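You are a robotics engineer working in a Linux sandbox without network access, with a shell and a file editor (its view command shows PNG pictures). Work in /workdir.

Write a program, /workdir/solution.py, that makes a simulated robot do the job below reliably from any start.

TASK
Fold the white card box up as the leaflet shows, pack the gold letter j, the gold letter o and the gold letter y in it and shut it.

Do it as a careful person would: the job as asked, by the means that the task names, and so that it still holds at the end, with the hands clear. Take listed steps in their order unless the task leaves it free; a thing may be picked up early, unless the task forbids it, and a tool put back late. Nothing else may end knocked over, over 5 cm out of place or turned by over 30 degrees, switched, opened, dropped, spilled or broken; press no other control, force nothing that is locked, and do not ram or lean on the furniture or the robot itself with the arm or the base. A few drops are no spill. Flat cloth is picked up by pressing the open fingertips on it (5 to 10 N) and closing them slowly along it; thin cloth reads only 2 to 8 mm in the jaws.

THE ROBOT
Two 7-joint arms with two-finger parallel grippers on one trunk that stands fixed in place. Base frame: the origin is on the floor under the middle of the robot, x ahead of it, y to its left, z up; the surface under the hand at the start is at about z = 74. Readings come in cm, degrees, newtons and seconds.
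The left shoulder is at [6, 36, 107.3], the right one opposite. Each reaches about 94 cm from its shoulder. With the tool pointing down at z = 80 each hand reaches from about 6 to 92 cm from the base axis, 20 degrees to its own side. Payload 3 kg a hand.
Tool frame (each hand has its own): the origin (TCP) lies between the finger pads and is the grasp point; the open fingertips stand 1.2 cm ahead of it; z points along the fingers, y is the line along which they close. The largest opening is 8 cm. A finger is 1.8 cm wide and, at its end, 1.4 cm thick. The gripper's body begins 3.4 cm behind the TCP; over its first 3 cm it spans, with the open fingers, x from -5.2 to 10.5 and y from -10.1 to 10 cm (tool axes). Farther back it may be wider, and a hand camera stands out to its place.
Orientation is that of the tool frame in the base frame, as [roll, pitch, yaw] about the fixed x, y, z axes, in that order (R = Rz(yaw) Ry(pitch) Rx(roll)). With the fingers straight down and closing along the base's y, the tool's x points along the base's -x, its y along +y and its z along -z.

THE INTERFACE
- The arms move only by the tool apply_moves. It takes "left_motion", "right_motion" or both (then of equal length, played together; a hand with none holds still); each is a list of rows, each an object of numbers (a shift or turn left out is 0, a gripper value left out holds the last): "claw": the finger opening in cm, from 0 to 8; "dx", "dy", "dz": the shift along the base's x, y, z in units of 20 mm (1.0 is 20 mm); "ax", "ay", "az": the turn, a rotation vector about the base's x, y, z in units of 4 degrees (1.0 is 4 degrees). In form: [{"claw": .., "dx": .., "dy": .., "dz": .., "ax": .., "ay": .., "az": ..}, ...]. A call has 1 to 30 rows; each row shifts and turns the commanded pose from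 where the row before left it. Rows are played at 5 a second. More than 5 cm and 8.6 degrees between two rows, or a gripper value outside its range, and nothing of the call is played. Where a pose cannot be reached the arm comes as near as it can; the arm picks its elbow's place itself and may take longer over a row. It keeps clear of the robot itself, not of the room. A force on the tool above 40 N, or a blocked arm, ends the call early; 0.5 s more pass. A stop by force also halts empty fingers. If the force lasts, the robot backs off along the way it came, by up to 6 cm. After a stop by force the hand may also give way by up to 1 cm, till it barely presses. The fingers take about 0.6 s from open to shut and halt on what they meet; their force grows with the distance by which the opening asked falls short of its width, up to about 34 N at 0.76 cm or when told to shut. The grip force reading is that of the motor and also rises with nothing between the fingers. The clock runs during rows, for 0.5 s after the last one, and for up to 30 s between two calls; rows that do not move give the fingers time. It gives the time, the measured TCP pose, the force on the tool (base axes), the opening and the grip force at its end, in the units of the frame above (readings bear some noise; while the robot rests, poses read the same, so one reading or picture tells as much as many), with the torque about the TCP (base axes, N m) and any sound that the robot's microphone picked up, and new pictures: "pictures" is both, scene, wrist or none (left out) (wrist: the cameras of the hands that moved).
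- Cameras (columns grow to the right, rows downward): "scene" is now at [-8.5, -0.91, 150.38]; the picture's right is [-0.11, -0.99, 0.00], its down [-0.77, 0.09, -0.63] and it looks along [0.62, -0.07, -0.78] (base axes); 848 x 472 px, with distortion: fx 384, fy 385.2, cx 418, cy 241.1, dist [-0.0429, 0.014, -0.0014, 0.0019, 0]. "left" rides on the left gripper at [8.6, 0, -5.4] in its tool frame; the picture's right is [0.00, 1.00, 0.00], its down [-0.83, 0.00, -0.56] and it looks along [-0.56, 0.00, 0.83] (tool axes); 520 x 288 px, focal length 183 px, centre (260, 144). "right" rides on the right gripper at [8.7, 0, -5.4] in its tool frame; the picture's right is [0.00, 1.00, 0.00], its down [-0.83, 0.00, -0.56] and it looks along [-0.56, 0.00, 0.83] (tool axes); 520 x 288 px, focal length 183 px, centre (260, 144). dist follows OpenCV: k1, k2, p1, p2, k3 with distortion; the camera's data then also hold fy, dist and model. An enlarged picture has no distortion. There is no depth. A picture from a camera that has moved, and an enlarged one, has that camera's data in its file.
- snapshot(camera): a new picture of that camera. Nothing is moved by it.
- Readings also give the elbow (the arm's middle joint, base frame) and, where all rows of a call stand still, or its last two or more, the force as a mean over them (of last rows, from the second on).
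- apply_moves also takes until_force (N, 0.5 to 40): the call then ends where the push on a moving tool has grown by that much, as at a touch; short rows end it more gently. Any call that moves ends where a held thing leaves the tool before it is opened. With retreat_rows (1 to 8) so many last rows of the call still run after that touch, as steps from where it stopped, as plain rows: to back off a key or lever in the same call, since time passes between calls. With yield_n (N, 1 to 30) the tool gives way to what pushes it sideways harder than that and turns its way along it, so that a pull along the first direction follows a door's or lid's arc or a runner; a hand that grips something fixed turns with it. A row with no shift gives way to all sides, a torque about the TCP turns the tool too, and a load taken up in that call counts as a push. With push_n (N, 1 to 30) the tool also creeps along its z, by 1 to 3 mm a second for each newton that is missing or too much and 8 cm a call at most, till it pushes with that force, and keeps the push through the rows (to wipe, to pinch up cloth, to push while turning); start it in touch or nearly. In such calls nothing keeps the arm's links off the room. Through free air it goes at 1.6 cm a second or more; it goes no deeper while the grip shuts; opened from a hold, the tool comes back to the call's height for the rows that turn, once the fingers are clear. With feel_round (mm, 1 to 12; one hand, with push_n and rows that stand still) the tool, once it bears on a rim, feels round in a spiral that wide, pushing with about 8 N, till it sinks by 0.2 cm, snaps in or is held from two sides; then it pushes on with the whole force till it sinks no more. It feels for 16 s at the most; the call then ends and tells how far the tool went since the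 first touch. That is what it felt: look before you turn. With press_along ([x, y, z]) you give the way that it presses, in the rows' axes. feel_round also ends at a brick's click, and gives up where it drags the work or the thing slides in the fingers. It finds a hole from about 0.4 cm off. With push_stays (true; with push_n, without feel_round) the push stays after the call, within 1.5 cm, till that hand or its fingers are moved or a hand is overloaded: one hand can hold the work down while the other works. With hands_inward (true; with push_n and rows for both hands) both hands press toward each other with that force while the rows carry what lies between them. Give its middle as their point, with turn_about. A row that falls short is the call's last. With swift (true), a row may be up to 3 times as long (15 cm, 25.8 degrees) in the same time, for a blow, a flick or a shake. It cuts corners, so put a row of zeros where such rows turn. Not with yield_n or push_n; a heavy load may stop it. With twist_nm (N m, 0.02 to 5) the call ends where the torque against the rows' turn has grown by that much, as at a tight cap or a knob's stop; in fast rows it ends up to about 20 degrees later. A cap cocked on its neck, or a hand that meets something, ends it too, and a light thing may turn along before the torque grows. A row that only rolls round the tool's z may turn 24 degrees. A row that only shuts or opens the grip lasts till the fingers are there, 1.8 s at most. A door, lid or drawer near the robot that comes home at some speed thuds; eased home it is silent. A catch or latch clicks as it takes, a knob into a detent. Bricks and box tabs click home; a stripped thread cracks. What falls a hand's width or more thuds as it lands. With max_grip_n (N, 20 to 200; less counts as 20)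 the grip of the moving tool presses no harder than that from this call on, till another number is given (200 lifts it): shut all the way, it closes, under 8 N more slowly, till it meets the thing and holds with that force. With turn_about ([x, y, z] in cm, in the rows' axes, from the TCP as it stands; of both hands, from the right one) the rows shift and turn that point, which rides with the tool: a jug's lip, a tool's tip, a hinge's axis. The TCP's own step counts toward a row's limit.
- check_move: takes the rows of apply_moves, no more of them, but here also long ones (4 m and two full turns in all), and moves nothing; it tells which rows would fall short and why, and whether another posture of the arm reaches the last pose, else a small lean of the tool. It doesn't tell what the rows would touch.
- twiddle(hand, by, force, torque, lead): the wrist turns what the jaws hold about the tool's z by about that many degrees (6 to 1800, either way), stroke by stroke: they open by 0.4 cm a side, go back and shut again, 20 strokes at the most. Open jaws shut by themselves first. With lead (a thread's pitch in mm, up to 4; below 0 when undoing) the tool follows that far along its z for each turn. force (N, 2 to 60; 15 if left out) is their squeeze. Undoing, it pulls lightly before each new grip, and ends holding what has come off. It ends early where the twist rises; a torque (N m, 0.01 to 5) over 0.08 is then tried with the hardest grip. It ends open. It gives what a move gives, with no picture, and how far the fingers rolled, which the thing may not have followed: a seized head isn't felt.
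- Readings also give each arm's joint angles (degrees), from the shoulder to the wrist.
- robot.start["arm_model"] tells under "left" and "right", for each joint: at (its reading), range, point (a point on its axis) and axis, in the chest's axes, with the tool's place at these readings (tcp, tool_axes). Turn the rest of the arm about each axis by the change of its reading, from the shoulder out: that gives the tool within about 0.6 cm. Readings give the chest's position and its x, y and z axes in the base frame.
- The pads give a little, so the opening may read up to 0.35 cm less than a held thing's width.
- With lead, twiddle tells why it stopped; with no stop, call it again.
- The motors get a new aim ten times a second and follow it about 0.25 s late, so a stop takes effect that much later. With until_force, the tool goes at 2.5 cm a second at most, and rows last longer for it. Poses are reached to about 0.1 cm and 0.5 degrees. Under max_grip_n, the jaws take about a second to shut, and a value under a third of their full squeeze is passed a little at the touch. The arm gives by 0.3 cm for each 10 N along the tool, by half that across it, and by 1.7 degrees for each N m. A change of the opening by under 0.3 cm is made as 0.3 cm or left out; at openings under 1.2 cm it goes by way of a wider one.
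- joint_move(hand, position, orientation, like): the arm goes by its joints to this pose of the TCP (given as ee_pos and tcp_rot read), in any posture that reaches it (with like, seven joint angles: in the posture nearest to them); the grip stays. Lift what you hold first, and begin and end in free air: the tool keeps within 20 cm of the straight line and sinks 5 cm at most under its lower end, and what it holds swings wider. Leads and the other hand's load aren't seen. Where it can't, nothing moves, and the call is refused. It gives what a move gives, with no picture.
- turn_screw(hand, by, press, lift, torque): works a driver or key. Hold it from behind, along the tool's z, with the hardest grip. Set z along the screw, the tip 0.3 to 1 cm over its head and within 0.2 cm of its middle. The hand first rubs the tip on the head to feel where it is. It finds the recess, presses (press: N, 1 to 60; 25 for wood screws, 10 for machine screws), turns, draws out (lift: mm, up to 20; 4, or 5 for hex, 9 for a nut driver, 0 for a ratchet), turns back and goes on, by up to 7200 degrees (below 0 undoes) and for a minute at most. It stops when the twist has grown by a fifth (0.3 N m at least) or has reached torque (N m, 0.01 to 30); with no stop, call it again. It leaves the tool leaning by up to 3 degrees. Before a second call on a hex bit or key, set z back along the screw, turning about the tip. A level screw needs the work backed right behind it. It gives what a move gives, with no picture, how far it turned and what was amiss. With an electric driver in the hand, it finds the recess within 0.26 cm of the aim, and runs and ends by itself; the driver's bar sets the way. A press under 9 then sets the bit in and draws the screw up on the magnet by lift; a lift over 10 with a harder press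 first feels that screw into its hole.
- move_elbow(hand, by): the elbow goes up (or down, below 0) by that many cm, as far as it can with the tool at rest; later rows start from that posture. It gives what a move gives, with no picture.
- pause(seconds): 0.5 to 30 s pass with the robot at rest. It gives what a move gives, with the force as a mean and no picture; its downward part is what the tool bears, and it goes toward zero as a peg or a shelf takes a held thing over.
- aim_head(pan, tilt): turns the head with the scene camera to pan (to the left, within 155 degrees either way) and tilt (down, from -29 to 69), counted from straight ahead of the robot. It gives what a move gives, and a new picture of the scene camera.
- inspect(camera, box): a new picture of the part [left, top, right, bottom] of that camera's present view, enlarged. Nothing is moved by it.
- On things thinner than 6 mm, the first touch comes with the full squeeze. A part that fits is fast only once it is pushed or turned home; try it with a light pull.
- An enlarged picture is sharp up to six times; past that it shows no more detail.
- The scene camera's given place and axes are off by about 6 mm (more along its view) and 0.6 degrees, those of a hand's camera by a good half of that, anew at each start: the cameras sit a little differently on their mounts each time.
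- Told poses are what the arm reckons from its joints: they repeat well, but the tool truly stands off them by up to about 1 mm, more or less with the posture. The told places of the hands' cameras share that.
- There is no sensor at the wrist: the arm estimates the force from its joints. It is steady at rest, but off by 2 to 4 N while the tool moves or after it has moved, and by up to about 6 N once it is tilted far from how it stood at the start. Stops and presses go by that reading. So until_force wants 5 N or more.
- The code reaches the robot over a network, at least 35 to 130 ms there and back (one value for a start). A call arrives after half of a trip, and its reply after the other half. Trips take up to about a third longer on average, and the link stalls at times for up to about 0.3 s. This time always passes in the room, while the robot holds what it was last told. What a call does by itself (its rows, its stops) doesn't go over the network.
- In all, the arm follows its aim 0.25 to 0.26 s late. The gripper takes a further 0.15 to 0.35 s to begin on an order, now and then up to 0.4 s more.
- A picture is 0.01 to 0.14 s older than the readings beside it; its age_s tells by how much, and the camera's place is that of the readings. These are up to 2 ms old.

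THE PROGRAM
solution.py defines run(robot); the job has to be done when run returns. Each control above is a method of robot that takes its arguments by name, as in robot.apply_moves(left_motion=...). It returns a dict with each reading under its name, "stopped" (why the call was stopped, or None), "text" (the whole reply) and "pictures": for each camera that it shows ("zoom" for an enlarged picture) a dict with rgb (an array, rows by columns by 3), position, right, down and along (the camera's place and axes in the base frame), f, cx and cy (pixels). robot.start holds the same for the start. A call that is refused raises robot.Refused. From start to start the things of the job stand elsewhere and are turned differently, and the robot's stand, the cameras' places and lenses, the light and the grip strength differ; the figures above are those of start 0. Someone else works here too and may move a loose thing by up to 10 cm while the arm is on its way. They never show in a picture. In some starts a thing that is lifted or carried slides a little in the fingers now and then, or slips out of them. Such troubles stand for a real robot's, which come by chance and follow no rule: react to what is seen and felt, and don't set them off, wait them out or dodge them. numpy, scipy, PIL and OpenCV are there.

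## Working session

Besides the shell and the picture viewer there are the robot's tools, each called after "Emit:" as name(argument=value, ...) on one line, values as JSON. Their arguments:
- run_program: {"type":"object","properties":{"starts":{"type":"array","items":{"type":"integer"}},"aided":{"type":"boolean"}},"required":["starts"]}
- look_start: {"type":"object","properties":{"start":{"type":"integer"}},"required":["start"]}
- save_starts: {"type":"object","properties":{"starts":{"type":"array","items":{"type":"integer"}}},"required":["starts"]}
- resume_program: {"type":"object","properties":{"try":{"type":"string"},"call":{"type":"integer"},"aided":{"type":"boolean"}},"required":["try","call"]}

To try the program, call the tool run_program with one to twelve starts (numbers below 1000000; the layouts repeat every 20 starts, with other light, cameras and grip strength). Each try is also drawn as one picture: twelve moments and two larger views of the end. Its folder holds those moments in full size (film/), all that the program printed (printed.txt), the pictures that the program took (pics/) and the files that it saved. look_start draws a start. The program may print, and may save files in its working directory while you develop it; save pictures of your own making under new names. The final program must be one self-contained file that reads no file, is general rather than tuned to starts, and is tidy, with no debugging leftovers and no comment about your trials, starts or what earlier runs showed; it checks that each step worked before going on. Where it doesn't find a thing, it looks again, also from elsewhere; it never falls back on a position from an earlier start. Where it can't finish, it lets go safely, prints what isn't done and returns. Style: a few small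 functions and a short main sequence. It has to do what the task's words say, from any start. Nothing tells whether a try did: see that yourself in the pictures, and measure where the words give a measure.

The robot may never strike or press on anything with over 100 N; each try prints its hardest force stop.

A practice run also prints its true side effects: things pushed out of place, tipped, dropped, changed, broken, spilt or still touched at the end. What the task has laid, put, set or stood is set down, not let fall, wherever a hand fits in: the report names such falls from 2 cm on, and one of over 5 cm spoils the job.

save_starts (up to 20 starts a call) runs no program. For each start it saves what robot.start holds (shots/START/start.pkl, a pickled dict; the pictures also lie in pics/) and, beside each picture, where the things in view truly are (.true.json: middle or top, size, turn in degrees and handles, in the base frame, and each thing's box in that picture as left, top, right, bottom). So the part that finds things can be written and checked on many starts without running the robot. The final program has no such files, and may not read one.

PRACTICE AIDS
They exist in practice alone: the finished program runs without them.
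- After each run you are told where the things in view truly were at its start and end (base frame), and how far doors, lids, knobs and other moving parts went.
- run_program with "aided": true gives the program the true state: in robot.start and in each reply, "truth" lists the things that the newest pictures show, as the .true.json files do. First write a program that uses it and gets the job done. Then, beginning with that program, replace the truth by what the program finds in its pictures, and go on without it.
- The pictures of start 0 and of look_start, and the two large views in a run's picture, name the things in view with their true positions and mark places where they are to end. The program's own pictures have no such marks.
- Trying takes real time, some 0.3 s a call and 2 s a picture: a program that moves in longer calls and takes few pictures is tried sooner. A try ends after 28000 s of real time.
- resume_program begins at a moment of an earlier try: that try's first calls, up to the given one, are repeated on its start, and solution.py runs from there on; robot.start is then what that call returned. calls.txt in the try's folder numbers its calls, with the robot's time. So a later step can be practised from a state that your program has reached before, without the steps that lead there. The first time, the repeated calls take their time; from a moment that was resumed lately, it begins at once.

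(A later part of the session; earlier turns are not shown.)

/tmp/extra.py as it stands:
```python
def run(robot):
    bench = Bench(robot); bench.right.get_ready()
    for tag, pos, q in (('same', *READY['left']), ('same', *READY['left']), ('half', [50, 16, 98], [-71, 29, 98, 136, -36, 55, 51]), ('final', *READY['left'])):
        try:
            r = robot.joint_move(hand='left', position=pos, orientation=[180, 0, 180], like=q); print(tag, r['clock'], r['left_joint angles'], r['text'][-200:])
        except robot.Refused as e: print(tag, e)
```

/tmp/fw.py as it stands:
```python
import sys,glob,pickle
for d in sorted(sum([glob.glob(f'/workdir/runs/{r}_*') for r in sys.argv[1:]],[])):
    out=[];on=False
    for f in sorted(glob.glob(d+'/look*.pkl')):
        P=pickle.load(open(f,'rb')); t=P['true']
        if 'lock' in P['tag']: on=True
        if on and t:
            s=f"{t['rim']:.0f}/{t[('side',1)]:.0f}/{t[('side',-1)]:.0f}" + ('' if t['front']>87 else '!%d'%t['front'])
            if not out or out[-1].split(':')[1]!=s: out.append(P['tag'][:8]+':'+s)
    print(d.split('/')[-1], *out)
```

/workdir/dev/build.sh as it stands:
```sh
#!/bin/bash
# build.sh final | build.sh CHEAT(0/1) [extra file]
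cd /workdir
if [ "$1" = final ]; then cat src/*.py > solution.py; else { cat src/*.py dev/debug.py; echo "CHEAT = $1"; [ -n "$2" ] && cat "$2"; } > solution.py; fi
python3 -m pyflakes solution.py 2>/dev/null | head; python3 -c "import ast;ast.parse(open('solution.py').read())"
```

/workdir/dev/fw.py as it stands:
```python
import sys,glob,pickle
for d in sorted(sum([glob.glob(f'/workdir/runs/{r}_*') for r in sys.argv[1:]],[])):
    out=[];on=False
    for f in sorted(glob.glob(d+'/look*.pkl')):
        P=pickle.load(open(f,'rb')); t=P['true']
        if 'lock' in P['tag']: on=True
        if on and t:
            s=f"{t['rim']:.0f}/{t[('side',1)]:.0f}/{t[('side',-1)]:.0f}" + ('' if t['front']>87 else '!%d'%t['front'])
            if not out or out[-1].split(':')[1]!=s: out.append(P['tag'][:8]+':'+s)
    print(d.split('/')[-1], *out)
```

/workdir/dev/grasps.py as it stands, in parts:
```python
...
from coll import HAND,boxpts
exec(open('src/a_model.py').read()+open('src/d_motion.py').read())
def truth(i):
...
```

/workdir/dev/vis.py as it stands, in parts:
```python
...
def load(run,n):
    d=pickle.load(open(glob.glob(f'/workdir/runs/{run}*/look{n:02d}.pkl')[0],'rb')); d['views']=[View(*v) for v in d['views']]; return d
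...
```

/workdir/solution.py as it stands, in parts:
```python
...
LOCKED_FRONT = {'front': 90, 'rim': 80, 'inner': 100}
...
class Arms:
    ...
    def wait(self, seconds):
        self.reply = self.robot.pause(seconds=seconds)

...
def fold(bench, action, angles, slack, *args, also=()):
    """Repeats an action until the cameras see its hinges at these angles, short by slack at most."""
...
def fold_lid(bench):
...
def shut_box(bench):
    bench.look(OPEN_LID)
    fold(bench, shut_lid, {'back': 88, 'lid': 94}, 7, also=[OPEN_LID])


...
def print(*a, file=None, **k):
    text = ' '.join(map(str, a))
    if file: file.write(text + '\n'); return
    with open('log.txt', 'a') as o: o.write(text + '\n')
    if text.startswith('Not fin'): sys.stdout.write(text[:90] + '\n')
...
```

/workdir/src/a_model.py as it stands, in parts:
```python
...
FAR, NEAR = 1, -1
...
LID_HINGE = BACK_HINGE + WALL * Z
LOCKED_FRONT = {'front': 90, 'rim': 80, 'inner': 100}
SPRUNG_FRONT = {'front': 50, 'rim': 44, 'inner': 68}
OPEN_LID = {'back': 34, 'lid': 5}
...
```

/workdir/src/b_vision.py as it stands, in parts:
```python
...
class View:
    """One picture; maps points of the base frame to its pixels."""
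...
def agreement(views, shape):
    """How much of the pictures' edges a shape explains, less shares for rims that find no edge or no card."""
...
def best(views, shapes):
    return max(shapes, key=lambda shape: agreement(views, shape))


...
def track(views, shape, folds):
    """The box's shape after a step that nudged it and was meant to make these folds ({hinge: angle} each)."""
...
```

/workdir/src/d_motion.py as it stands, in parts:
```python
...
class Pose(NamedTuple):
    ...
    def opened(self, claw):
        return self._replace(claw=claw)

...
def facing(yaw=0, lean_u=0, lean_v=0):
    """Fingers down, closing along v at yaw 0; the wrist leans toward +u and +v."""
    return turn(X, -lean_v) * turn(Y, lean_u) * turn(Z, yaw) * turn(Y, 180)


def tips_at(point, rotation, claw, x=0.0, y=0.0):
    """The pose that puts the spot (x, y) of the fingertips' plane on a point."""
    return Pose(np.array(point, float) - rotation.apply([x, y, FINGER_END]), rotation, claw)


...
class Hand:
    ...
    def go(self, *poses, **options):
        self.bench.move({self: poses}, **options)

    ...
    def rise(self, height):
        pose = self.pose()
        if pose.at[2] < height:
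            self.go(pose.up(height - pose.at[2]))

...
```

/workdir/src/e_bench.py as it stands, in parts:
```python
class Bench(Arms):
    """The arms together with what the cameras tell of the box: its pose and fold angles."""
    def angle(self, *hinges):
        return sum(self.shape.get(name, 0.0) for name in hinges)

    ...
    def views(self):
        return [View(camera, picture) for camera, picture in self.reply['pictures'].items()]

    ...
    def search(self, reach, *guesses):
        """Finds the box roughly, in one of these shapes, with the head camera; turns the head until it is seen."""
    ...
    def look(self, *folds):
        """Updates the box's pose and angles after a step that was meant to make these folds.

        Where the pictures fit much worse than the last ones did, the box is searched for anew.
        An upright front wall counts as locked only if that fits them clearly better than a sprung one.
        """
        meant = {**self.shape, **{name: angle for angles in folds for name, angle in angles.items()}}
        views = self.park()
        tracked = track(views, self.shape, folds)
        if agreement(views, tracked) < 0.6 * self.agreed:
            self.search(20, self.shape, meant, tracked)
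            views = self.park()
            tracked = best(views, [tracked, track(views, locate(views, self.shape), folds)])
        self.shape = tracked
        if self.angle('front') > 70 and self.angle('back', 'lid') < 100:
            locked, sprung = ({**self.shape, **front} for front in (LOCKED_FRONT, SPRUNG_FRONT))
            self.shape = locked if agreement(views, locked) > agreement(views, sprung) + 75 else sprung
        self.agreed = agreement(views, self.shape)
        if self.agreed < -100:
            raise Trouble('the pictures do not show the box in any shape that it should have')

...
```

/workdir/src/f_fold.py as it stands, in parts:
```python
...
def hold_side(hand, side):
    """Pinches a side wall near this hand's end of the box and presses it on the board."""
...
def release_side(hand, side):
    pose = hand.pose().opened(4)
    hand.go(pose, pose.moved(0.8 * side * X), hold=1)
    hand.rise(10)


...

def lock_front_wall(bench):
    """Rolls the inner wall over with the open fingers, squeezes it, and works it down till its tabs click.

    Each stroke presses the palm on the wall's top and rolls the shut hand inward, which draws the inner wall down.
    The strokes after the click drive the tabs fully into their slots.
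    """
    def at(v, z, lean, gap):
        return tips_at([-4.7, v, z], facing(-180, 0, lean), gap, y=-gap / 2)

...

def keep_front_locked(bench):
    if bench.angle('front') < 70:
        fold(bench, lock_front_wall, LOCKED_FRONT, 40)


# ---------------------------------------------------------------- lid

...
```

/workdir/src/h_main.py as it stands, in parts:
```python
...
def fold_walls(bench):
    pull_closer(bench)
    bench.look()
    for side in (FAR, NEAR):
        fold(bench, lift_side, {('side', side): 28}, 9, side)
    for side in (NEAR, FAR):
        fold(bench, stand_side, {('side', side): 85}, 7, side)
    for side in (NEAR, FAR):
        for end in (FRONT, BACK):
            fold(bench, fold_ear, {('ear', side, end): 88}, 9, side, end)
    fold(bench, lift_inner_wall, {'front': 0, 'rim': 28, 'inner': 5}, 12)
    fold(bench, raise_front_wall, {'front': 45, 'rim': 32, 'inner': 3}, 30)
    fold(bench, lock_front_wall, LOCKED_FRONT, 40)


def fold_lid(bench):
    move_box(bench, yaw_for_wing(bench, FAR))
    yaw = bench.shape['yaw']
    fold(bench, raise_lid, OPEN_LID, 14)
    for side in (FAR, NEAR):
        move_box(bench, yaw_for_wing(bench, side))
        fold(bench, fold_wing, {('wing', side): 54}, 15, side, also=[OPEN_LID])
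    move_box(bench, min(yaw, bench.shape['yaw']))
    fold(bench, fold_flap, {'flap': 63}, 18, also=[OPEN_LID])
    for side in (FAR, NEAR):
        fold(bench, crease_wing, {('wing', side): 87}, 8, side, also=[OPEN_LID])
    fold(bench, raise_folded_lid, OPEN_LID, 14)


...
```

```bash
cd /workdir; grep "raise_front_wall a" runs/084_start131/log.txt | cut -c1-80; grep "raise_front_wall a" runs/084_start138/log.txt | cut -c1-80; C=$(grep -m1 "raise_front_wall a" runs/084_start138/log.txt | cut -d' ' -f1); python3 dev/res.py 084_start138 $C <<'EOF'
fold(bench, lock_front_wall, LOCKED_FRONT, 40)
fold_lid(bench)
bench.wait(30); bench.wait(30)
shut_box(bench)
EOF
sed -n "${C}p" runs/084_start138/calls.txt; tail -5 solution.py
```

```text
146 t358 raise_front_wall a290 front=44 rim=10 inner=24 mv 0.2,-0.3,0 err -0.11 
146 t345 raise_front_wall a267 front=44 rim=15 inner=21 mv -0.0,-0.1,1 err -0.07
146 t345 raise_front_wall a267 front=44 rim=15 inner=21 mv -0.0,-0.1,1 err -0.07
146 345.3 s apply_moves
        bench.wait(30); bench.wait(30)
        shut_box(bench)

    except (Trouble, robot.Refused) as trouble:
        print(f'Not finished: {trouble}')
```

```bash
cd /workdir; python3 dev/res.py 084_start131 146 <<'EOF'
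fold(bench, lock_front_wall, LOCKED_FRONT, 40)
fold_lid(bench)
bench.wait(30); bench.wait(30)
shut_box(bench)
EOF
```

```text
146 t358 raise_front_wall a290 front=44 rim=10 inner=24 mv 0.2,-0.3,0 err -0.11 
```

Emit:
resume_program(try="084_start131", call=146, aided=true)

```text
start 131: the program ran to its end; ended at 863 s after 188 calls; force stops 0; side effects: none; picture: runs/086_start131/film.png
truly, at the start (base frame, cm): white card box middle [54.5, -9.1, 75.3], turned -176.0 degrees; gold letter j middle [65.1, 21.3, 76.0], turned -134.0 degrees; white card box inside top [54.5, -9.2, 75.5], turned -176.0 degrees; gold letter o middle [51.9, 18.9, 76.0], turned 61.0 degrees; gold letter y middle [39.6, 16.3, 76.0], turned -136.0 degrees; white card box back wall middle [55.3, -19.9, 75.3], turned to -0.0 degrees (shut 90.0, open 0.0); white card box right side middle [43.2, -9.9, 75.3], turned to -0.0 degrees (shut 90.0, open 0.0); white card box right back ear middle [44.0, -20.6, 75.3], turned to 0.0 degrees (shut 90.0, open 0.0); white card box left side middle [65.8, -8.2, 75.3], turned to -0.0 degrees (shut 90.0, open 0.0); white card box front wall middle [53.7, 1.7, 75.3], turned to -0.0 degrees (shut 90.0, open 0.0); packing board middle [65.5, -10.9, 74.6], turned -86.0 degrees; white card box left back ear middle [66.6, -19.0, 75.3], turned to 0.0 degrees (shut 90.0, open 0.0); white card box lid middle [56.0, -30.1, 75.3], turned to 0.0 degrees (shut 90.0, open 0.0); white card box right front ear middle [42.5, 0.9, 75.3], turned to -0.0 degrees (shut 90.0, open 0.0); white card box right lid wing middle [45.9, -31.2, 75.3], turned to 0.0 degrees (shut 90.0, open 0.0); white card box wall top middle [53.5, 4.7, 75.3], turned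 to -0.0 degrees (shut 90.0, open 0.0)
truly, at the end (base frame, cm): gold letter j middle [65.1, 21.3, 76.0], turned -134.0 degrees; gold letter o middle [52.0, 18.8, 76.0], turned 61.0 degrees; gold letter y middle [39.6, 16.2, 76.0], turned -136.0 degrees; white card box wall top middle [50.6, -3.4, 80.7], turned to 77.1 degrees (shut 90.0, open 0.0); white card box front wall middle [50.5, -3.1, 78.0], turned to 89.6 degrees (shut 90.0, open 0.0); white card box inner wall middle [50.6, -3.8, 78.2], turned to 101.9 degrees (shut 90.0, open 0.0); white card box lid flap middle [50.6, -4.3, 77.8], turned to 85.1 degrees (shut 90.0, open 0.0); white card box lid middle [51.1, -12.0, 80.3], turned to 94.7 degrees (shut 90.0, open 0.0); white card box left side middle [59.7, -10.7, 78.0], turned to 89.7 degrees (shut 90.0, open 0.0); white card box right lid wing middle [43.0, -12.3, 78.3], turned to 91.6 degrees (shut 90.0, open 0.0); white card box right side middle [42.4, -11.8, 78.0], turned to 89.7 degrees (shut 90.0, open 0.0); white card box back wall middle [51.6, -19.5, 78.0], turned to 87.8 degrees (shut 90.0, open 0.0); packing board middle [65.5, -11.0, 74.6], turned -86.0 degrees; box leaflet middle [81.2, -9.9, 88.5], turned -86.0 degrees
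truly, parts that move: white card box back wall turns from 90 (shut) to 0 (open) degrees: -0 at the start, -2.4 to 90.5 on the way, 87.8 at the end; white card box right side turns from 90 (shut) to 0 (open) degrees: -0 at the start, -1.2 to 143.6 on the way, 89.7 at the end; white card box right back ear turns from 90 (shut) to 0 (open) degrees: 0 at the start, -16.4 to 154 on the way, 89.6 at the end; white card box left side turns from 90 (shut) to 0 (open) degrees: -0 at the start, -0.1 to 144 on the way, 89.7 at the end; white card box front wall turns from 90 (shut) to 0 (open) degrees: -0 at the start, -0.1 to 90.6 on the way, 89.6 at the end; white card box left back ear turns from 90 (shut) to 0 (open) degrees: 0 at the start, -17.4 to 157.4 on the way, 89.5 at the end; white card box lid turns from 90 (shut) to 0 (open) degrees: 0 at the start, -3.9 to 94.7 on the way, 94.7 at the end; white card box right front ear turns from 90 (shut) to 0 (open) degrees: -0 at the start, -16.2 to 152.2 on the way, 89.6 at the end
```

```bash
cd /workdir; python3 dev/fw.py 086 | cut -c1-330; grep -E "stroke|lock_front" runs/086_start131/trace.txt | sed -E 's/q\[[^]]*\]//; s/B [-0-9.]+ [-0-9.]+ [-0-9.]+/rim/' | cut -c1-100; grep lock_front runs/086_start131/log.txt | cut -c1-250
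```

```text
086_start131 lock_fro:90/90/89 raise_li:88/90/89 fold_win:86/90/89 look:84/90/89 fold_win:83/90/89 look:82/90/89 fold_fla:80/90/89 crease_w:79/90/89 crease_w:77/90/89 shut_lid:77/90/90
150 lock_front_wall:720 l [44.53 10.52 82.01] F[0 3 2] g4.81/0.1  rim 9.8 -0.2
151 lock_front_wall:721 l [45.46 -2.97 81.41] F[1 5 4] g4.81/0.4  rim 23.8 -0.2
152 lock_front_wall:722 l [45.52 -3.48 79.29] F[2 1 1] g3.26/2.6  rim 25.8 -0.2
153 lock_front_wall:722 l [45.52 -3.42 79.14] F[2 0 4] g3.22/1.4  rim 25.6 -0.2
154 lock_front_wall:723 l [45.49 -3.47 78.34] F[2 0 2] g3.28/3.1  rim 29.0 -0.2
155 lock_front_wall:723 l [45.39 -2.87 78.  ] F[ 2 -1  1] g2.23/1.3  rim 40.3 -0.2
156 lock_front_wall:723 l [45.51 -2.93 77.89] F[-3  1  8] g2.23/1.0  rim 39.7 -0.2
157 lock_front_wall:724 l [45.48 -2.41 77.75] F[0 4 5] g0.9/40.0  rim 57.5 -0.2
158 stroke:714 l [45.55 -2.4  77.78] F[ 1 -2  3] g1.33/1.6  rim 53.7 -0.2
159 stroke:715 l [45.56 -2.28 77.74] F[2 1 4] g0.92/40.2  rim 58.1 -0.2
160 stroke:716 l [45.55 -2.43 77.72] F[-3  8  5] g1.08/39.6  rim 60.5 -0.2
161 stroke:714 l [45.57 -2.35 77.74] F[ 1  4 16] g1.28/6.1  rim 54.8 -0.2
162 stroke:715 l [45.58 -2.26 77.71] F[ 2  6 17] g0.92/40.0  rim 59.3 -0.2
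163 stroke:716 l [45.57 -2.38 77.59] F[-2 12 19] g1.08/39.6  rim 68.5 -0.2
164 stroke:714 l [45.56 -2.37 77.63] F[ 0  4 16] g1.19/3.8  rim 63.1 -0.2
165 stroke:715 l [45.57 -2.26 77.64] F[ 0  6 17] g0.94/39.9  rim 66.9 -0.2
166 stroke:716 l [45.58 -2.38 77.56] F[-3 15 20] g1.08/40.1  rim 75.4 -0.2
167 stroke:714 l [45.59 -2.39 77.5 ] F[ 0  1 12] g1.28/0.0  rim 77.9 -0.2
168 stroke:715 l [45.59 -2.33 77.49] F[ 0  3 14] g0.95/39.7  rim 80.5 -0.2
169 stroke:716 l [45.6  -2.4  77.49] F[-1 11 15] g1.06/40.0  rim 84.2 -0.2
170 stroke:714 l [45.6  -2.38 77.46] F[1 2 8] g1.28/0.1  rim 83.0 -0.2
171 stroke:715 l [45.58 -2.33 77.44] F[ 1  2 10] g0.95/39.8  rim 84.4 -0.2
172 stroke:716 l [45.57 -2.43 77.46] F[-3 12 13] g1.06/39.9  rim 87.6 -0.2
173 stroke:714 l [45.56 -2.42 77.44] F[1 2 8] g1.28/0.2  rim 86.1 -0.2
174 stroke:715 l [45.55 -2.38 77.43] F[ 0  3 10] g0.97/39.9  rim 87.2 -0.2
175 stroke:716 l [45.56 -2.45 77.43] F[-4 14 15] g1.06/39.8  rim 90.0 -0.2
176 stroke:714 l [45.56 -2.42 77.43] F[-1  2 12] g1.28/0.0  rim 88.5 -0.2
177 stroke:715 l [45.55 -2.39 77.43] F[ 0  2 11] g0.95/39.7  rim 88.9 -0.2
178 stroke:716 l [45.55 -2.48 77.42] F[-3 13 14] g1.06/39.7  rim 91.2 -0.2
179 lock_front_wall:731 l [45.6  -2.41 79.23] F[ 2  1 -1] g2.47/0.0  rim 89.6 -0.2
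180 lock_front_wall:732 l [45.54 -2.41 85.25] F[ 2  0 -1] g2.47/0.0  rim 89.6 -0.2
188 t446 lock_front_wall a256 front=90 rim=90 inner=90 mv 0.3,0.2,0 err -0.07 -0.00 -0.0 rim:80/90 inner:100/90 lF25@stroke:716 lock_front_wall:722 stopped in row 10 (left hand): the held thing left the tool; t lock_front_wall:723 stopped in row 2 (l
```

```bash
cd /workdir; python3 - <<'EOF'
import re,collections,glob
for pat in ('runs/086_start131','runs/085_*'):
    tot=collections.defaultdict(list); n=0
    for d in glob.glob(pat):
        n+=1; prev=None; on=False
        L=[l.split() for l in open(d+'/trace.txt')]
        last=max(i for i,l in enumerate(L) if l[1].startswith('stroke'))
        for l in L[last+2:]:
            r=float(l[-2])
            if prev is not None: tot[l[1]].append(r-prev)
            prev=r
    print(pat)
    for k,v in sorted(tot.items(),key=lambda kv:sum(kv[1])):
        if abs(sum(v))/n>0.25: print('  ',k,'n=%.1f'%(len(v)/n),'sum %.1f'%(sum(v)/n),'each %.2f'%(sum(v)/len(v)))
EOF
grep -n "hand.pinch(pose, 'the front wall'\|def hold_front\|def release_front\|hand.go(hand.pose().opened(3)" solution.py; grep -E "^(19[0-9]|20[0-9]) " runs/086_start131/trace.txt | sed -E 's/q\[[^]]*\]//g; s/B [-0-9.]+ [-0-9.]+ [-0-9.]+/rim/' | cut -c1-100
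```

```text
runs/086_start131
   release_front:755 n=8.0 sum -9.9 each -1.24
   hold_front:750 n=8.0 sum -1.0 each -0.12
   crease_wing:888 n=2.0 sum -0.4 each -0.20
runs/085_*
   release_front:755 n=7.8 sum -6.8 each -0.88
746:def hold_front(hand):
750:    hand.pinch(pose, 'the front wall', least=0.5)
754:def release_front(hand):
755:    hand.go(hand.pose().opened(3), hold=2)
190 hold_front:750 l [46.27 -2.18 79.45] F[2 2 1] g0.94/40.4  rim 89.4 -0.1
191 take_flap:824 l [46.14 -1.3  79.38] F[0 0 0] g0.94/39.9  rim 89.3 -0.1
192 pinch_flap:806 r [ 58.48 -44.87  86.57] F[-1  1  3] g7.96/0.1  rim 89.3 -1.1
193 pinch_flap:807 r [ 58.03 -39.76  83.39] F[2 1 2] g7.96/0.0  rim 89.3 -1.1
194 pinch_flap:808 r [ 58.06 -39.71  83.4 ] F[0 2 1] g0.25/39.2  rim 89.3 1.0
195 take_flap:826 l [46.26 -2.2  79.42] F[2 2 3] g0.94/40.3  r [ 57.95 -39.09  84.11] F[ 0  2 -1] g0
196 take_flap:829 l [46.26 -2.17 79.41] F[ 1  4 20] g0.94/40.4  rim 89.3 9.3
197 raise_lid:837 r [ 56.3  -14.87  98.56] F[ 2 -1  0] g0.25/39.7  rim 89.3 8.7
198 raise_lid:837 r [ 56.31 -14.77  98.38] F[ 0 -1  1] g0.25/40.3  rim 89.3 9.9
199 raise_lid:838 r [ 57.28 -29.25  95.36] F[0 2 0] g0.25/39.7  rim 89.3 5.5
200 release_flap:812 r [ 57.32 -29.29  95.31] F[ 1  2 -1] g7.02/0.0  rim 89.3 1.5
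201 release_flap:813 r [ 57.47 -31.71 101.83] F[-1  2 -1] g7.02/0.1  rim 89.3 1.5
202 release_front:755 l [46.31 -2.15 78.65] F[ 0  2 -1] g3.02/0.0  rim 87.8 1.5
203 release_front:756 l [46.28 -2.13 85.17] F[3 1 0] g3.02/0.0  rim 87.8 1.5
204 park:495 l [46.28 -2.13 87.23] F[ 2  1 -2] g3.02/0.0  rim 87.8 -0.4
205 park:496 l [49.99  4.14 97.22] F[ 1  2 -1] g7.99/0.0  r [ 52.64 -34.64 100.18] F[0 2 2] g7.99/0.
206 hold_front:749 l [46.22 -2.36 79.47] F[2 1 0] g2.99/0.1  rim 87.8 -0.4
207 hold_front:750 l [46.23 -2.36 79.46] F[2 0 0] g0.94/40.2  rim 87.7 -0.6
208 fold_wing:861 l [46.24 -2.4  79.45] F[ 1  5 20] g0.94/40.2  rim 87.5 -0.6
209 fold_wing:863 r [ 63.81 -36.07  89.83] F[-1  2  1] g7.99/0.1  rim 87.5 -0.6
```

```bash
cd /workdir; python3 - <<'EOF'
def sub(path, old, new):
    s=open(path).read(); assert s.count(old)==1,(path,old,s.count(old)); open(path,'w').write(s.replace(old,new))
f='src/f_fold.py'
s=open(f).read()
a=s.index('def lock_front_wall'); b=s.index('def keep_front_locked')
new='''def astride_front(v, z, lean, gap):
    """Fingers on both sides of the front wall, with the outer one's tip at (v, z)."""
    return tips_at([-4.7, v, z], facing(-180, 0, lean), gap, y=-gap / 2)


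def draw_inner_wall(hand, height):
    """Presses the palm on the wall's top and rolls the shut hand inward, which draws the inner wall down."""
    at = astride_front
    hand.go(at(8.35, 1.3, 4, 1).opened(1.3), at(8.35, height, 4, 1).opened(1.3), step=0.2, hold=3)
    hand.go(at(8.35, height, 4, 1).opened(0), hold=6)
    hand.go(at(8.35, height, -3, 1).opened(0), at(8.45, height + 0.1, -10, 1.1).opened(0), step=0.2, hold=2)


def roll_inner_wall(hand):
    """Rolls the inner wall over with the open fingers, squeezes it, and works it down till its tabs click."""
    at, clicks = astride_front, hand.bench.clicks
    hand.go(at(22.5, 12, 28, 4.8), at(22.5, 4.6, 28, 4.8))
    hand.go(at(19, 4.6, 28, 4.8), at(14, 3.7, 38, 4.8), at(11, 3.4, 40, 4.8), at(8.45, 3.6, 40, 4.8), step=1, hold=3)
    hand.go(at(8.45, 3.2, 30, 4.5), at(8.45, 3, 20, 4.2), at(8.45, 2.8, 10, 3.8), at(8.45, 2.4, 5, 3.2), step=1, hold=3)
    hand.go(at(8.45, 1.3, 4, 3.2), at(8.4, 1.3, 4, 2.2), step=1, hold=3)
    hand.go(at(8.35, 1.3, 4, 1.6).opened(0), step=1, hold=3)
    for height in (1.4, 0.85, 0.75, 0.7, 0.65, 0.6):
        draw_inner_wall(hand, height)
        if hand.bench.clicks > clicks:
            return


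def lock_front_wall(bench):
    """Drives the inner wall's tabs fully into their slots, after rolling that wall over if it is not yet down."""
    hand = bench.left
    hold_side(bench.right, FAR)
    if bench.angle('front') < 70:
        roll_inner_wall(hand)
    else:
        hand.go(astride_front(9.3, 9, 4, 3), astride_front(9.3, 1.5, 4, 3))
    for height in (0.8, 0.7, 0.65):
        draw_inner_wall(hand, height)
    hand.go(astride_front(8.4, 1.5, -5, 1).opened(2.5), astride_front(8.3, 3, 0, 0.9).opened(2.5), hold=1)
    hand.rise(10)
    release_side(bench.right, FAR)


'''
open(f,'w').write(s[:a]+new+s[b:])
sub('src/h_main.py','''side, also=[OPEN_LID])
    fold(bench, raise_folded_lid''','''side, also=[OPEN_LID])
    fold(bench, lock_front_wall, LOCKED_FRONT, 40)  # the tabs work loose a little while that wall serves as a handle
    fold(bench, raise_folded_lid''')
sub('src/d_motion.py','''            next_row = int(re.search(r'row (\\d+)', stopped)[1]) if stopped else 31
            ahead = [track[next_row:] for track in tracks]
''','''            cut_at = re.search(r'row (\\d+)', stopped)
            ahead = [track[int(cut_at[1]) if cut_at else 31:] for track in tracks]
''')
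EOF
grep -h "raise_front_wall a" runs/08[345]_*/log.txt | grep -o "front:[-0-9/]*" | tr '\n' ' '; echo; python3 - <<'EOF'
import pickle,glob
v=[]
for f in glob.glob('/workdir/runs/08[345]_*/look1[0-9].pkl'):
    P=pickle.load(open(f,'rb'))
    if P['tag']=='raise_front_wall': v.append(round(P['shape']['front']))
print(sorted(v))
EOF
timeout 500 python3 dev/fake2.py 2>&1 | sed -E 's/\| joint.*//' | cut -c1-170 | tail -12
```

```text
front:88/42 front:89/44 front:50/42 front:90/43 front:86/43 front:90/43 front:90/43 front:90/44 front:90/43 front:90/45 front:90/38 front:90/44 front:90/42 front:90/43 front:90/44 front:90/43 front:90/43 front:90/43 front:90/45 front:90/43 
[39, 42, 42, 42, 42, 42, 42, 43, 43, 43, 43, 44, 50, 86, 88, 89, 90, 90, 90, 90, 90, 90, 90, 90, 90, 90, 90, 90, 90, 90, 90, 90]
0 (56,-12) arms 0.6@lock_front_wallhh | leaf 1.1@pull_closerr | reach 11.5@fold_earl | near 4.1@fold_wingr 
10 (68,-20) arms 0.6@lock_front_wallhh 1.1@parkha | leaf 1.1@pull_closerr | reach 1.0@fold_earl | near 10.7@fold_wingr 
3 (63,-24) arms 0.6@lock_front_wallhh | leaf 1.1@pull_closerr | reach 1.7@fold_wingr | near 11.7@stand_sider 
16 (68,-10) arms 0.6@lock_front_wallhh | leaf 1.1@pull_closerr | reach 2.9@lift_sider | near 7.5@fold_wingr 
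13 (61,-21) arms 0.6@lock_front_wallhh | leaf 1.1@pull_closerr | reach 3.4@fold_earl | near 6.5@fold_wingr 
12 (43,-17) arms 0.6@lock_front_wallhh | leaf 1.2@pull_closerr | reach 15.7@fold_earl | near 0.6@parkr 1.1@stand_sider 1.6@fold_earr 1.7@crease_wingr 1.9@lift_sider 
15 (47,-6) arms 0.6@lock_front_wallhh | leaf 1.2@pull_closerr | reach 14.9@lift_sider | near 3.0@fold_wingr 
4 (57,-2) arms 0.6@lock_front_wallhh | leaf 1.1@pull_closerr | reach 7.8@lift_sider | near 2.3@fold_wingr 
```

```bash
cd /workdir/dev; cat > raised.py <<'EOF'
from vis import *
from multiprocessing import Pool
RAISED={'front':43,'rim':31,'inner':4}
def one(f):
    P=pickle.load(open(f,'rb')); t=P['true']
    if not t or t.get('front',0)<20 or P['shape'].get('back',0)+P['shape'].get('lid',0)>100: return None
    V=[View(*v) for v in P['views']]
    a=[agreement(V,{**P['shape'],**x}) for x in (LOCKED_FRONT,SPRUNG_FRONT,RAISED,{k:t[k] for k in RAISED})]
    kind='locked' if t['front']>85 else 'raised' if t['rim']+t['inner']<60 else 'sprung'
    return kind,f[14:],a
if __name__=='__main__':
    fs=sorted(glob.glob('/workdir/runs/08[2456]_*/look*.pkl'))
    fs=[f for f in fs if '084_start124' not in f]
    with Pool(2) as p: R=[r for r in p.map(one,fs) if r]
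    for kind in ('locked','sprung','raised'):
        A=np.array([r[2] for r in R if r[0]==kind]); print(kind,len(A))
        for n,d in (('L-S',A[:,0]-A[:,1]),('L-R',A[:,0]-A[:,2]),('S-R',A[:,1]-A[:,2]),('true-L',A[:,3]-A[:,0])):
            print('   ',n,np.round(np.percentile(d,[0,2,10,50,90,98,100])))
EOF
OMP_NUM_THREADS=1 timeout 560 python3 raised.py
```

```text
locked 334
    L-S [118. 134. 147. 180. 220. 245. 288.]
    L-R [124. 148. 160. 194. 240. 274. 294.]
    S-R [-27. -19.  -9.  16.  35.  49.  61.]
    true-L [-16.  -9.  -6.   0.   7.  10.  22.]
sprung 26
    L-S [-122. -117.  -75.   15.   53.   71.   79.]
    L-R [-15. -13.  15.  82.  95. 105. 106.]
    S-R [-29. -15.   7.  51. 162. 174. 176.]
    true-L [-61. -58. -51.  11. 100. 130. 132.]
raised 31
    L-S [ 48.  53.  58. 101. 137. 190. 263.]
    L-R [-81. -76. -57.   1.  49.  66.  80.]
    S-R [-220. -181. -132.  -99.  -68.  -48.  -43.]
    true-L [-79. -61. -43.  -8.  58.  82.  86.]
```

```bash
cd /workdir; python3 - <<'EOF'
def sub(path, old, new):
    s=open(path).read(); assert s.count(old)==1,(path,old,s.count(old)); open(path,'w').write(s.replace(old,new))
f='src/f_fold.py'
s=open(f).read()
a=s.index('def roll_inner_wall'); b=s.index('# ---------------------------------------------------------------- lid')
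new='''def drive_tabs_home(bench):
    hand = bench.left
    for height in (0.8, 0.7, 0.65):
        draw_inner_wall(hand, height)
    hand.go(astride_front(8.4, 1.5, -5, 1).opened(2.5), astride_front(8.3, 3, 0, 0.9).opened(2.5), hold=1)
    hand.rise(10)
    release_side(bench.right, FAR)


def lock_front_wall(bench):
    """Rolls the inner wall over with the open fingers, squeezes it, and works it down till its tabs click."""
    at, hand, clicks = astride_front, bench.left, bench.clicks
    hold_side(bench.right, FAR)
    hand.go(at(22.5, 12, 28, 4.8), at(22.5, 4.6, 28, 4.8))
    hand.go(at(19, 4.6, 28, 4.8), at(14, 3.7, 38, 4.8), at(11, 3.4, 40, 4.8), at(8.45, 3.6, 40, 4.8), step=1, hold=3)
    hand.go(at(8.45, 3.2, 30, 4.5), at(8.45, 3, 20, 4.2), at(8.45, 2.8, 10, 3.8), at(8.45, 2.4, 5, 3.2), step=1, hold=3)
    hand.go(at(8.45, 1.3, 4, 3.2), at(8.4, 1.3, 4, 2.2), step=1, hold=3)
    hand.go(at(8.35, 1.3, 4, 1.6).opened(0), step=1, hold=3)
    for height in (1.4, 0.85, 0.75, 0.7, 0.65, 0.6):
        draw_inner_wall(hand, height)
        if bench.clicks > clicks:
            break
    drive_tabs_home(bench)


def keep_front_locked(bench):
    if bench.angle('front') < 70:
        fold(bench, lock_front_wall, LOCKED_FRONT, 40)


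def tighten_front_wall(bench):
    """The tabs work loose a little while the front wall serves as the box's handle."""
    keep_front_locked(bench)
    hold_side(bench.right, FAR)
    bench.left.go(astride_front(9.3, 9, 4, 3), astride_front(9.3, 1.5, 4, 3))
    drive_tabs_home(bench)


'''
open(f,'w').write(s[:a]+new+s[b:])
sub('src/h_main.py','''    fold(bench, lock_front_wall, LOCKED_FRONT, 40)  # the tabs work loose a little while that wall serves as a handle
''','''    fold(bench, tighten_front_wall, LOCKED_FRONT, 40)
''')
sub('src/h_main.py',"{'front': 45, 'rim': 32, 'inner': 3}","RAISED_FRONT")
sub('src/a_model.py',"LOCKED_FRONT = {'front': 90, 'rim': 80, 'inner': 100}\n","RAISED_FRONT = {'front': 43, 'rim': 31, 'inner': 4}\nLOCKED_FRONT = {'front': 90, 'rim': 80, 'inner': 100}\n")
sub('src/e_bench.py','''            locked, sprung = ({**self.shape, **front} for front in (LOCKED_FRONT, SPRUNG_FRONT))
            self.shape = locked if agreement(views, locked) > agreement(views, sprung) + 75 else sprung
''','''            locked, *others = ({**self.shape, **front} for front in (LOCKED_FRONT, RAISED_FRONT, SPRUNG_FRONT))
            loose = best(views, others)
            self.shape = locked if agreement(views, locked) > agreement(views, loose) + 95 else loose
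''')
sub('src/e_bench.py',"clearly better than a sprung one.","clearly better than a loose one.")
EOF
cd dev; cat > replay.py <<'EOF'
# replays Bench.look on stored looks with the current code
from vis import *
from multiprocessing import Pool
class B(Bench):
    def __init__(s,P): s.P=P
    def park(s,*a): s.reply={'pictures':dict(s.P['views'])}; return s.views()
    def search(s,*a): pass
def one(f):
    P=pickle.load(open(f,'rb')); t=P['true']
    if P['tag'] not in sys.argv[2:]: return None
    b=B(P); b.shape=dict(P['prior']); b.agreed=200
    folds=[RAISED_FRONT] if P['tag']=='raise_front_wall' else P['folds']
    b.look(*folds)
    return '%s %.0f/%.0f/%.0f(%.0f) e%.2f,%.2f,%.1f a%.0f'%(P['tag'][:5],*[b.angle(k) for k in RAISED_FRONT],t['front'],*[b.shape[k]-t[k] for k in ('x','y','yaw')],b.agreed)
if __name__=='__main__':
    with Pool(2) as p: print(*filter(None,p.map(one,sorted(glob.glob(f'/workdir/runs/{sys.argv[1]}_*/look*.pkl')))),sep=' | ')
EOF
OMP_NUM_THREADS=1 timeout 400 python3 replay.py 085 raise_front_wall lock_front_wall; cd ..; timeout 150 python3 dev/fake2.py 12 10 2>&1 | cut -c1-250 | tail
```

```text
raise 43/31/4(42) e0.10,-0.13,-0.1 a232 | lock_ 90/80/100(90) e-0.01,-0.11,-0.3 a290 | raise 41/32/5(43) e0.01,0.01,0.2 a232 | lock_ 90/80/100(90) e-0.05,-0.05,0.2 a186 | raise 43/31/4(44) e-0.04,-0.21,-0.3 a282 | lock_ 90/80/100(90) e-0.04,-0.08,-0.1 a293 | raise 43/31/4(43) e0.07,-0.20,0.5 a255 | lock_ 90/80/100(90) e-0.03,-0.13,-0.3 a257 | raise 41/23/-0(43) e0.06,-0.15,0.1 a224 | lock_ 90/80/100(90) e0.05,-0.08,-0.3 a266 | raise 42/30/8(45) e0.06,-0.09,-0.2 a266 | lock_ 90/80/100(90) e-0.07,-0.03,-0.3 a298 | raise 43/31/4(43) e0.13,-0.26,-0.5 a249 | lock_ 90/80/100(90) e-0.02,-0.04,-0.4 a302 | raise 43/30/6(44) e-0.08,-0.00,-0.2 a280 | lock_ 90/80/100(90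) e-0.21,-0.02,0.4 a299 | raise 43/31/4(45) e-0.05,-0.28,-0.1 a168 | lock_ 90/80/100(90) e-0.01,-0.08,-0.3 a238 | raise 44/28/7(45) e-0.06,-0.11,-0.6 a323 | lock_ 90/80/100(90) e-0.11,-0.13,-0.1 a301 | raise 43/31/4(43) e-0.13,-0.09,0.1 a105 | lock_ 90/80/100(90) e-0.06,-0.05,-0.3 a101 | raise 43/31/4(44) e-0.05,-0.28,0.5 a228 | lock_ 90/80/100(90) e-0.03,-0.07,-0.0 a259
12 (43,-17) arms 0.6@tighten_front_wallhh 0.6@lock_front_wallhh | leaf 1.2@pull_closerr | reach 15.7@fold_earl | near 0.6@parkr 1.1@stand_sider 1.6@fold_earr 1.7@crease_wingr 1.9@lift_sider | joint -8.7@shut_boxr2 2.1@fold_wingr2
10 (68,-20) arms 0.6@tighten_front_wallhh 0.6@lock_front_wallhh 1.1@parkha | leaf 1.1@pull_closerr | reach 1.0@fold_earl | near 10.7@fold_wingr | joint -3.8@shut_boxr2 -1.0@shut_boxl2 -1.0@raise_folded_lidl2 2.1@lock_front_walll2 3.1@parkl2
```

```bash
cd /workdir; dev/build.sh final; cp solution.py dev/final_087.py; wc -l solution.py; awk 'length>120' solution.py | wc -l; grep -n "open(\|pickle\|truth\|import " solution.py; python3 - <<'EOF'
import re
s=open('/workdir/solution.py').read()
names=set(re.findall(r'^\s*def (\w+)',s,re.M))|set(re.findall(r'\b([A-Z][A-Z_]{2,})\b',s))
print('used once:',[n for n in names if len(re.findall(r'\b'+n+r'\b',s))<2])
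EOF
grep -n "#" solution.py | grep -v "# ---"
```

```text
1265 solution.py
6
7:import re
8:from contextlib import suppress
9:from typing import NamedTuple
11:import cv2
12:import numpy as np
13:from scipy.ndimage import map_coordinates
14:from scipy.spatial.transform import Rotation
used once: ['TCP', 'MORPH_ELLIPSE', 'MORPH_OPEN']
759:LID_SAG = 1.3  # how far the lid's end droops when the box is tilted and it hangs free
987:SQUEEZED = 0.72  # the share of its width that a foam letter keeps in a light grip
988:PICKING_HEIGHT, LAYING_HEIGHT = 0.7, 1.25  # of the fingertips; lower in the box, the hand would meet the walls
```

Emit:
run_program(starts=[200,201,202,203,204,205,206,207,208,209,210,211])

```text
start 200: the program ran to its end; ended at 911 s after 384 calls; force stops 0; side effects: none; picture: runs/087_start200/film.png
truly, at the start (base frame, cm): white card box middle [56.5, -11.9, 75.3], turned 177.0 degrees; gold letter j middle [72.7, 12.4, 76.0], turned -86.0 degrees; white card box inside top [56.5, -12.1, 75.5], turned 177.0 degrees; gold letter o middle [58.1, 14.5, 76.0], turned -97.0 degrees; gold letter y middle [49.2, 15.1, 76.0], turned -148.0 degrees; white card box left lid wing middle [65.7, -33.9, 75.3], turned to 0.0 degrees (shut 90.0, open 0.0); white card box left back ear middle [67.3, -23.2, 75.3], turned to 0.0 degrees (shut 90.0, open 0.0); white card box lid middle [55.5, -33.0, 75.3], turned to 0.0 degrees (shut 90.0, open 0.0); white card box back wall middle [56.0, -22.8, 75.3], turned to -0.0 degrees (shut 90.0, open 0.0); box leaflet middle [82.8, -15.9, 88.5], turned -93.0 degrees; white card box lid flap middle [55.0, -42.9, 75.3], turned to 0.0 degrees (shut 90.0, open 0.0); packing board middle [67.2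, -15.1, 74.6], turned -93.0 degrees; white card box left side middle [67.8, -12.5, 75.3], turned to -0.0 degrees (shut 90.0, open 0.0); white card box right lid wing middle [45.2, -32.9, 75.3], turned to 0.0 degrees (shut 90.0, open 0.0); white card box right back ear middle [44.7, -22.1, 75.3], turned to 0.0 degrees (shut 90.0, open 0.0); red t-shirt middle [76.0, 37.5, 77.6], its own corners (two of the hem, then the upper outer ends) [[75.6, 45.4, 74.5], [76.4, 38.2, 74.5], [66.2, 32.6, 74.5], [83.7, 43.0, 74.5]], the middle of its top edge [73.7, 29.1, 74.9], 20% lying open
truly, at the end (base frame, cm): white card box wall top middle [53.2, -4.7, 80.7], turned to 88.4 degrees (shut 90.0, open 0.0); white card box front wall middle [53.2, -4.4, 78.0], turned to 89.5 degrees (shut 90.0, open 0.0); white card box inner wall middle [53.2, -5.1, 78.1], turned to 90.8 degrees (shut 90.0, open 0.0); white card box lid flap middle [53.1, -5.5, 77.8], turned to 85.1 degrees (shut 90.0, open 0.0); white card box lid middle [52.9, -13.2, 80.3], turned to 94.7 degrees (shut 90.0, open 0.0); white card box left side middle [61.5, -12.9, 78.0], turned to 90.3 degrees (shut 90.0, open 0.0); white card box right side middle [44.2, -12.2, 78.0], turned to 89.7 degrees (shut 90.0, open 0.0); white card box back wall middle [52.6, -20.8, 78.0], turned to 87.8 degrees (shut 90.0, open 0.0); packing board middle [67.2, -15.2, 74.6], turned -93.0 degrees; box leaflet middle [82.9, -15.9, 88.5], turned -93.0 degrees
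truly, parts that move: white card box left lid wing turns from 90 (shut) to 0 (open) degrees: 0 at the start, 0 to 160.8 on the way, 93.6 at the end; white card box left back ear turns from 90 (shut) to 0 (open) degrees: 0 at the start, -17 to 158.3 on the way, 89.5 at the end; white card box lid turns from 90 (shut) to 0 (open) degrees: 0 at the start, -1 to 94.7 on the way, 94.7 at the end; white card box back wall turns from 90 (shut) to 0 (open) degrees: -0 at the start, -2.3 to 90.6 on the way, 87.8 at the end; white card box lid flap turns from 90 (shut) to 0 (open) degrees: 0 at the start, -10.1 to 115.1 on the way, 85.1 at the end; white card box left side turns from 90 (shut) to 0 (open) degrees: -0 at the start, -0 to 143.9 on the way, 90.3 at the end; white card box right lid wing turns from 90 (shut) to 0 (open) degrees: 0 at the start, 0 to 162.6 on the way, 94.3 at the end; white card box right back ear turns from 90 (shut) to 0 (open) degrees: 0 at the start, -18.7 to 158.5 on the way, 89.6 at the end

start 201: the program ran to its end; ended at 909 s after 361 calls; force stops 0; side effects: none; picture: runs/087_start201/film.png
truly, at the start (base frame, cm): white card box middle [53.7, -10.5, 75.3], turned -176.0 degrees; gold letter j middle [69.0, 21.5, 76.0], turned 82.0 degrees; white card box inside top [53.8, -10.6, 75.5], turned -176.0 degrees; gold letter o middle [57.5, 19.0, 76.0], turned -94.0 degrees; gold letter y middle [48.4, 21.0, 76.0], turned -3.0 degrees; white card box back wall middle [54.5, -21.3, 75.3], turned to -0.0 degrees (shut 90.0, open 0.0); white card box right back ear middle [43.2, -22.0, 75.3], turned to 0.0 degrees (shut 90.0, open 0.0); white card box lid middle [55.2, -31.5, 75.3], turned to 0.0 degrees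 (shut 90.0, open 0.0); white card box right lid wing middle [45.0, -32.6, 75.3], turned to 0.0 degrees (shut 90.0, open 0.0); white card box right side middle [42.4, -11.3, 75.3], turned to -0.0 degrees (shut 90.0, open 0.0); white card box left back ear middle [65.8, -20.4, 75.3], turned to 0.0 degrees (shut 90.0, open 0.0); white card box left lid wing middle [65.5, -31.1, 75.3], turned to 0.0 degrees (shut 90.0, open 0.0); white card box left side middle [65.0, -9.7, 75.3], turned to -0.0 degrees (shut 90.0, open 0.0); white card box lid flap middle [55.9, -41.3, 75.3], turned to 0.0 degrees (shut 90.0, open 0.0); packing board middle [67.8, -10.2, 74.6], turned -90.0 degrees; white card box front wall middle [53.0, 0.3, 75.3], turned to -0.0 degrees (shut 90.0, open 0.0)
truly, at the end (base frame, cm): white card box wall top middle [53.3, -4.2, 80.6], turned to 91.9 degrees (shut 90.0, open 0.0); white card box front wall middle [53.3, -3.8, 78.0], turned to 89.5 degrees (shut 90.0, open 0.0); white card box inner wall middle [53.4, -4.6, 78.0], turned to 87.3 degrees (shut 90.0, open 0.0); white card box lid flap middle [53.4, -5.0, 77.8], turned to 85.0 degrees (shut 90.0, open 0.0); white card box lid middle [54.4, -12.7, 80.3], turned to 94.7 degrees (shut 90.0, open 0.0); white card box left side middle [62.9, -10.9, 78.0], turned to 89.7 degrees (shut 90.0, open 0.0); white card box right side middle [45.7, -13.0, 78.0], turned to 89.7 degrees (shut 90.0, open 0.0); white card box back wall middle [55.3, -20.2, 78.0], turned to 87.8 degrees (shut 90.0, open 0.0); packing board middle [67.8, -10.3, 74.6], turned -90.0 degrees; box leaflet middle [83.5, -10.4, 88.5], turned -90.0 degrees
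truly, parts that move: white card box back wall turns from 90 (shut) to 0 (open) degrees: -0 at the start, -2.4 to 90.5 on the way, 87.8 at the end; white card box right back ear turns from 90 (shut) to 0 (open) degrees: 0 at the start, -17 to 157.9 on the way, 89.5 at the end; white card box lid turns from 90 (shut) to 0 (open) degrees: 0 at the start, -1.1 to 94.7 on the way, 94.7 at the end; white card box right lid wing turns from 90 (shut) to 0 (open) degrees: 0 at the start, 0 to 153.9 on the way, 89.1 at the end; white card box right side turns from 90 (shut) to 0 (open) degrees: -0 at the start, -1.7 to 143.8 on the way, 89.7 at the end; white card box left back ear turns from 90 (shut) to 0 (open) degrees: 0 at the start, -20.2 to 152.8 on the way, 89.5 at the end; white card box left lid wing turns from 90 (shut) to 0 (open) degrees: 0 at the start, 0 to 155.5 on the way, 90.1 at the end; white card box left side turns from 90 (shut) to 0 (open) degrees: -0 at the start, -0 to 145.1 on the way, 89.7 at the end

start 202: the program ran to its end; ended at 903 s after 363 calls; force stops 0; side effects: none; picture: runs/087_start202/film.png
truly, at the start (base frame, cm): white card box middle [56.1, -15.8, 75.3], turned -175.0 degrees; gold letter j middle [67.2, 11.3, 76.0], turned 5.0 degrees; white card box inside top [56.1, -15.9, 75.5], turned -175.0 degrees; gold letter o middle [52.8, 12.1, 76.0], turned -71.0 degrees; gold letter y middle [39.8, 11.5, 76.0], turned -34.0 degrees; white card box back wall middle [57.0, -26.5, 75.3], turned to -0.0 degrees (shut 90.0, open 0.0); white card box left back ear middle [68.3, -25.5, 75.3], turned to 0.0 degrees (shut 90.0, open 0.0); packing board middle [67.0, -17.5, 74.6], turned -85.0 degrees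; white card box left side middle [67.3, -14.8, 75.3], turned to -0.0 degrees (shut 90.0, open 0.0); white card box lid middle [57.9, -36.8, 75.3], turned to 0.0 degrees (shut 90.0, open 0.0); white card box right back ear middle [45.7, -27.5, 75.3], turned to 0.0 degrees (shut 90.0, open 0.0); white card box left lid wing middle [68.1, -36.2, 75.3], turned to 0.0 degrees (shut 90.0, open 0.0); white card box right side middle [44.8, -16.7, 75.3], turned to -0.0 degrees (shut 90.0, open 0.0); box leaflet middle [82.7, -16.1, 88.5], turned -85.0 degrees; white card box right lid wing middle [47.7, -38.0, 75.3], turned to 0.0 degrees (shut 90.0, open 0.0); white card box front wall middle [55.1, -5.0, 75.3], turned to -0.0 degrees (shut 90.0, open 0.0)
truly, at the end (base frame, cm): white card box wall top middle [50.6, -11.0, 80.7], turned to 89.6 degrees (shut 90.0, open 0.0); white card box front wall middle [50.5, -10.7, 78.0], turned to 89.5 degrees (shut 90.0, open 0.0); white card box inner wall middle [50.6, -11.4, 78.0], turned to 89.6 degrees (shut 90.0, open 0.0); white card box lid flap middle [50.7, -11.9, 77.8], turned to 85.1 degrees (shut 90.0, open 0.0); white card box lid middle [51.8, -19.5, 80.3], turned to 94.7 degrees (shut 90.0, open 0.0); white card box right lid wing middle [43.7, -20.4, 78.3], turned to 91.1 degrees (shut 90.0, open 0.0); white card box right side middle [43.1, -20.0, 78.0], turned to 89.7 degrees (shut 90.0, open 0.0); white card box left side middle [60.3, -17.6, 78.0], turned to 89.7 degrees (shut 90.0, open 0.0); white card box back wall middle [52.9, -27.0, 78.0], turned to 87.8 degrees (shut 90.0, open 0.0); packing board middle [67.1, -17.5, 74.6], turned -85.0 degrees; box leaflet middle [82.7, -16.1, 88.5], turned -85.0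 degrees
truly, parts that move: white card box back wall turns from 90 (shut) to 0 (open) degrees: -0 at the start, -2.4 to 90.5 on the way, 87.8 at the end; white card box left back ear turns from 90 (shut) to 0 (open) degrees: 0 at the start, -21.1 to 156.7 on the way, 89.5 at the end; white card box left side turns from 90 (shut) to 0 (open) degrees: -0 at the start, -0 to 145.5 on the way, 89.7 at the end; white card box lid turns from 90 (shut) to 0 (open) degrees: 0 at the start, -2.8 to 94.8 on the way, 94.7 at the end; white card box right back ear turns from 90 (shut) to 0 (open) degrees: 0 at the start, -16.6 to 158.1 on the way, 89.5 at the end; white card box left lid wing turns from 90 (shut) to 0 (open) degrees: 0 at the start, 0 to 157.5 on the way, 91.5 at the end; white card box right side turns from 90 (shut) to 0 (open) degrees: -0 at the start, -1.5 to 143.7 on the way, 89.7 at the end; white card box right lid wing turns from 90 (shut) to 0 (open) degrees: 0 at the start, 0 to 157.1 on the way, 91.1 at the end

start 203: the program ran to its end; ended at 951 s after 378 calls; force stops 0; side effects: none; picture: runs/087_start203/film.png
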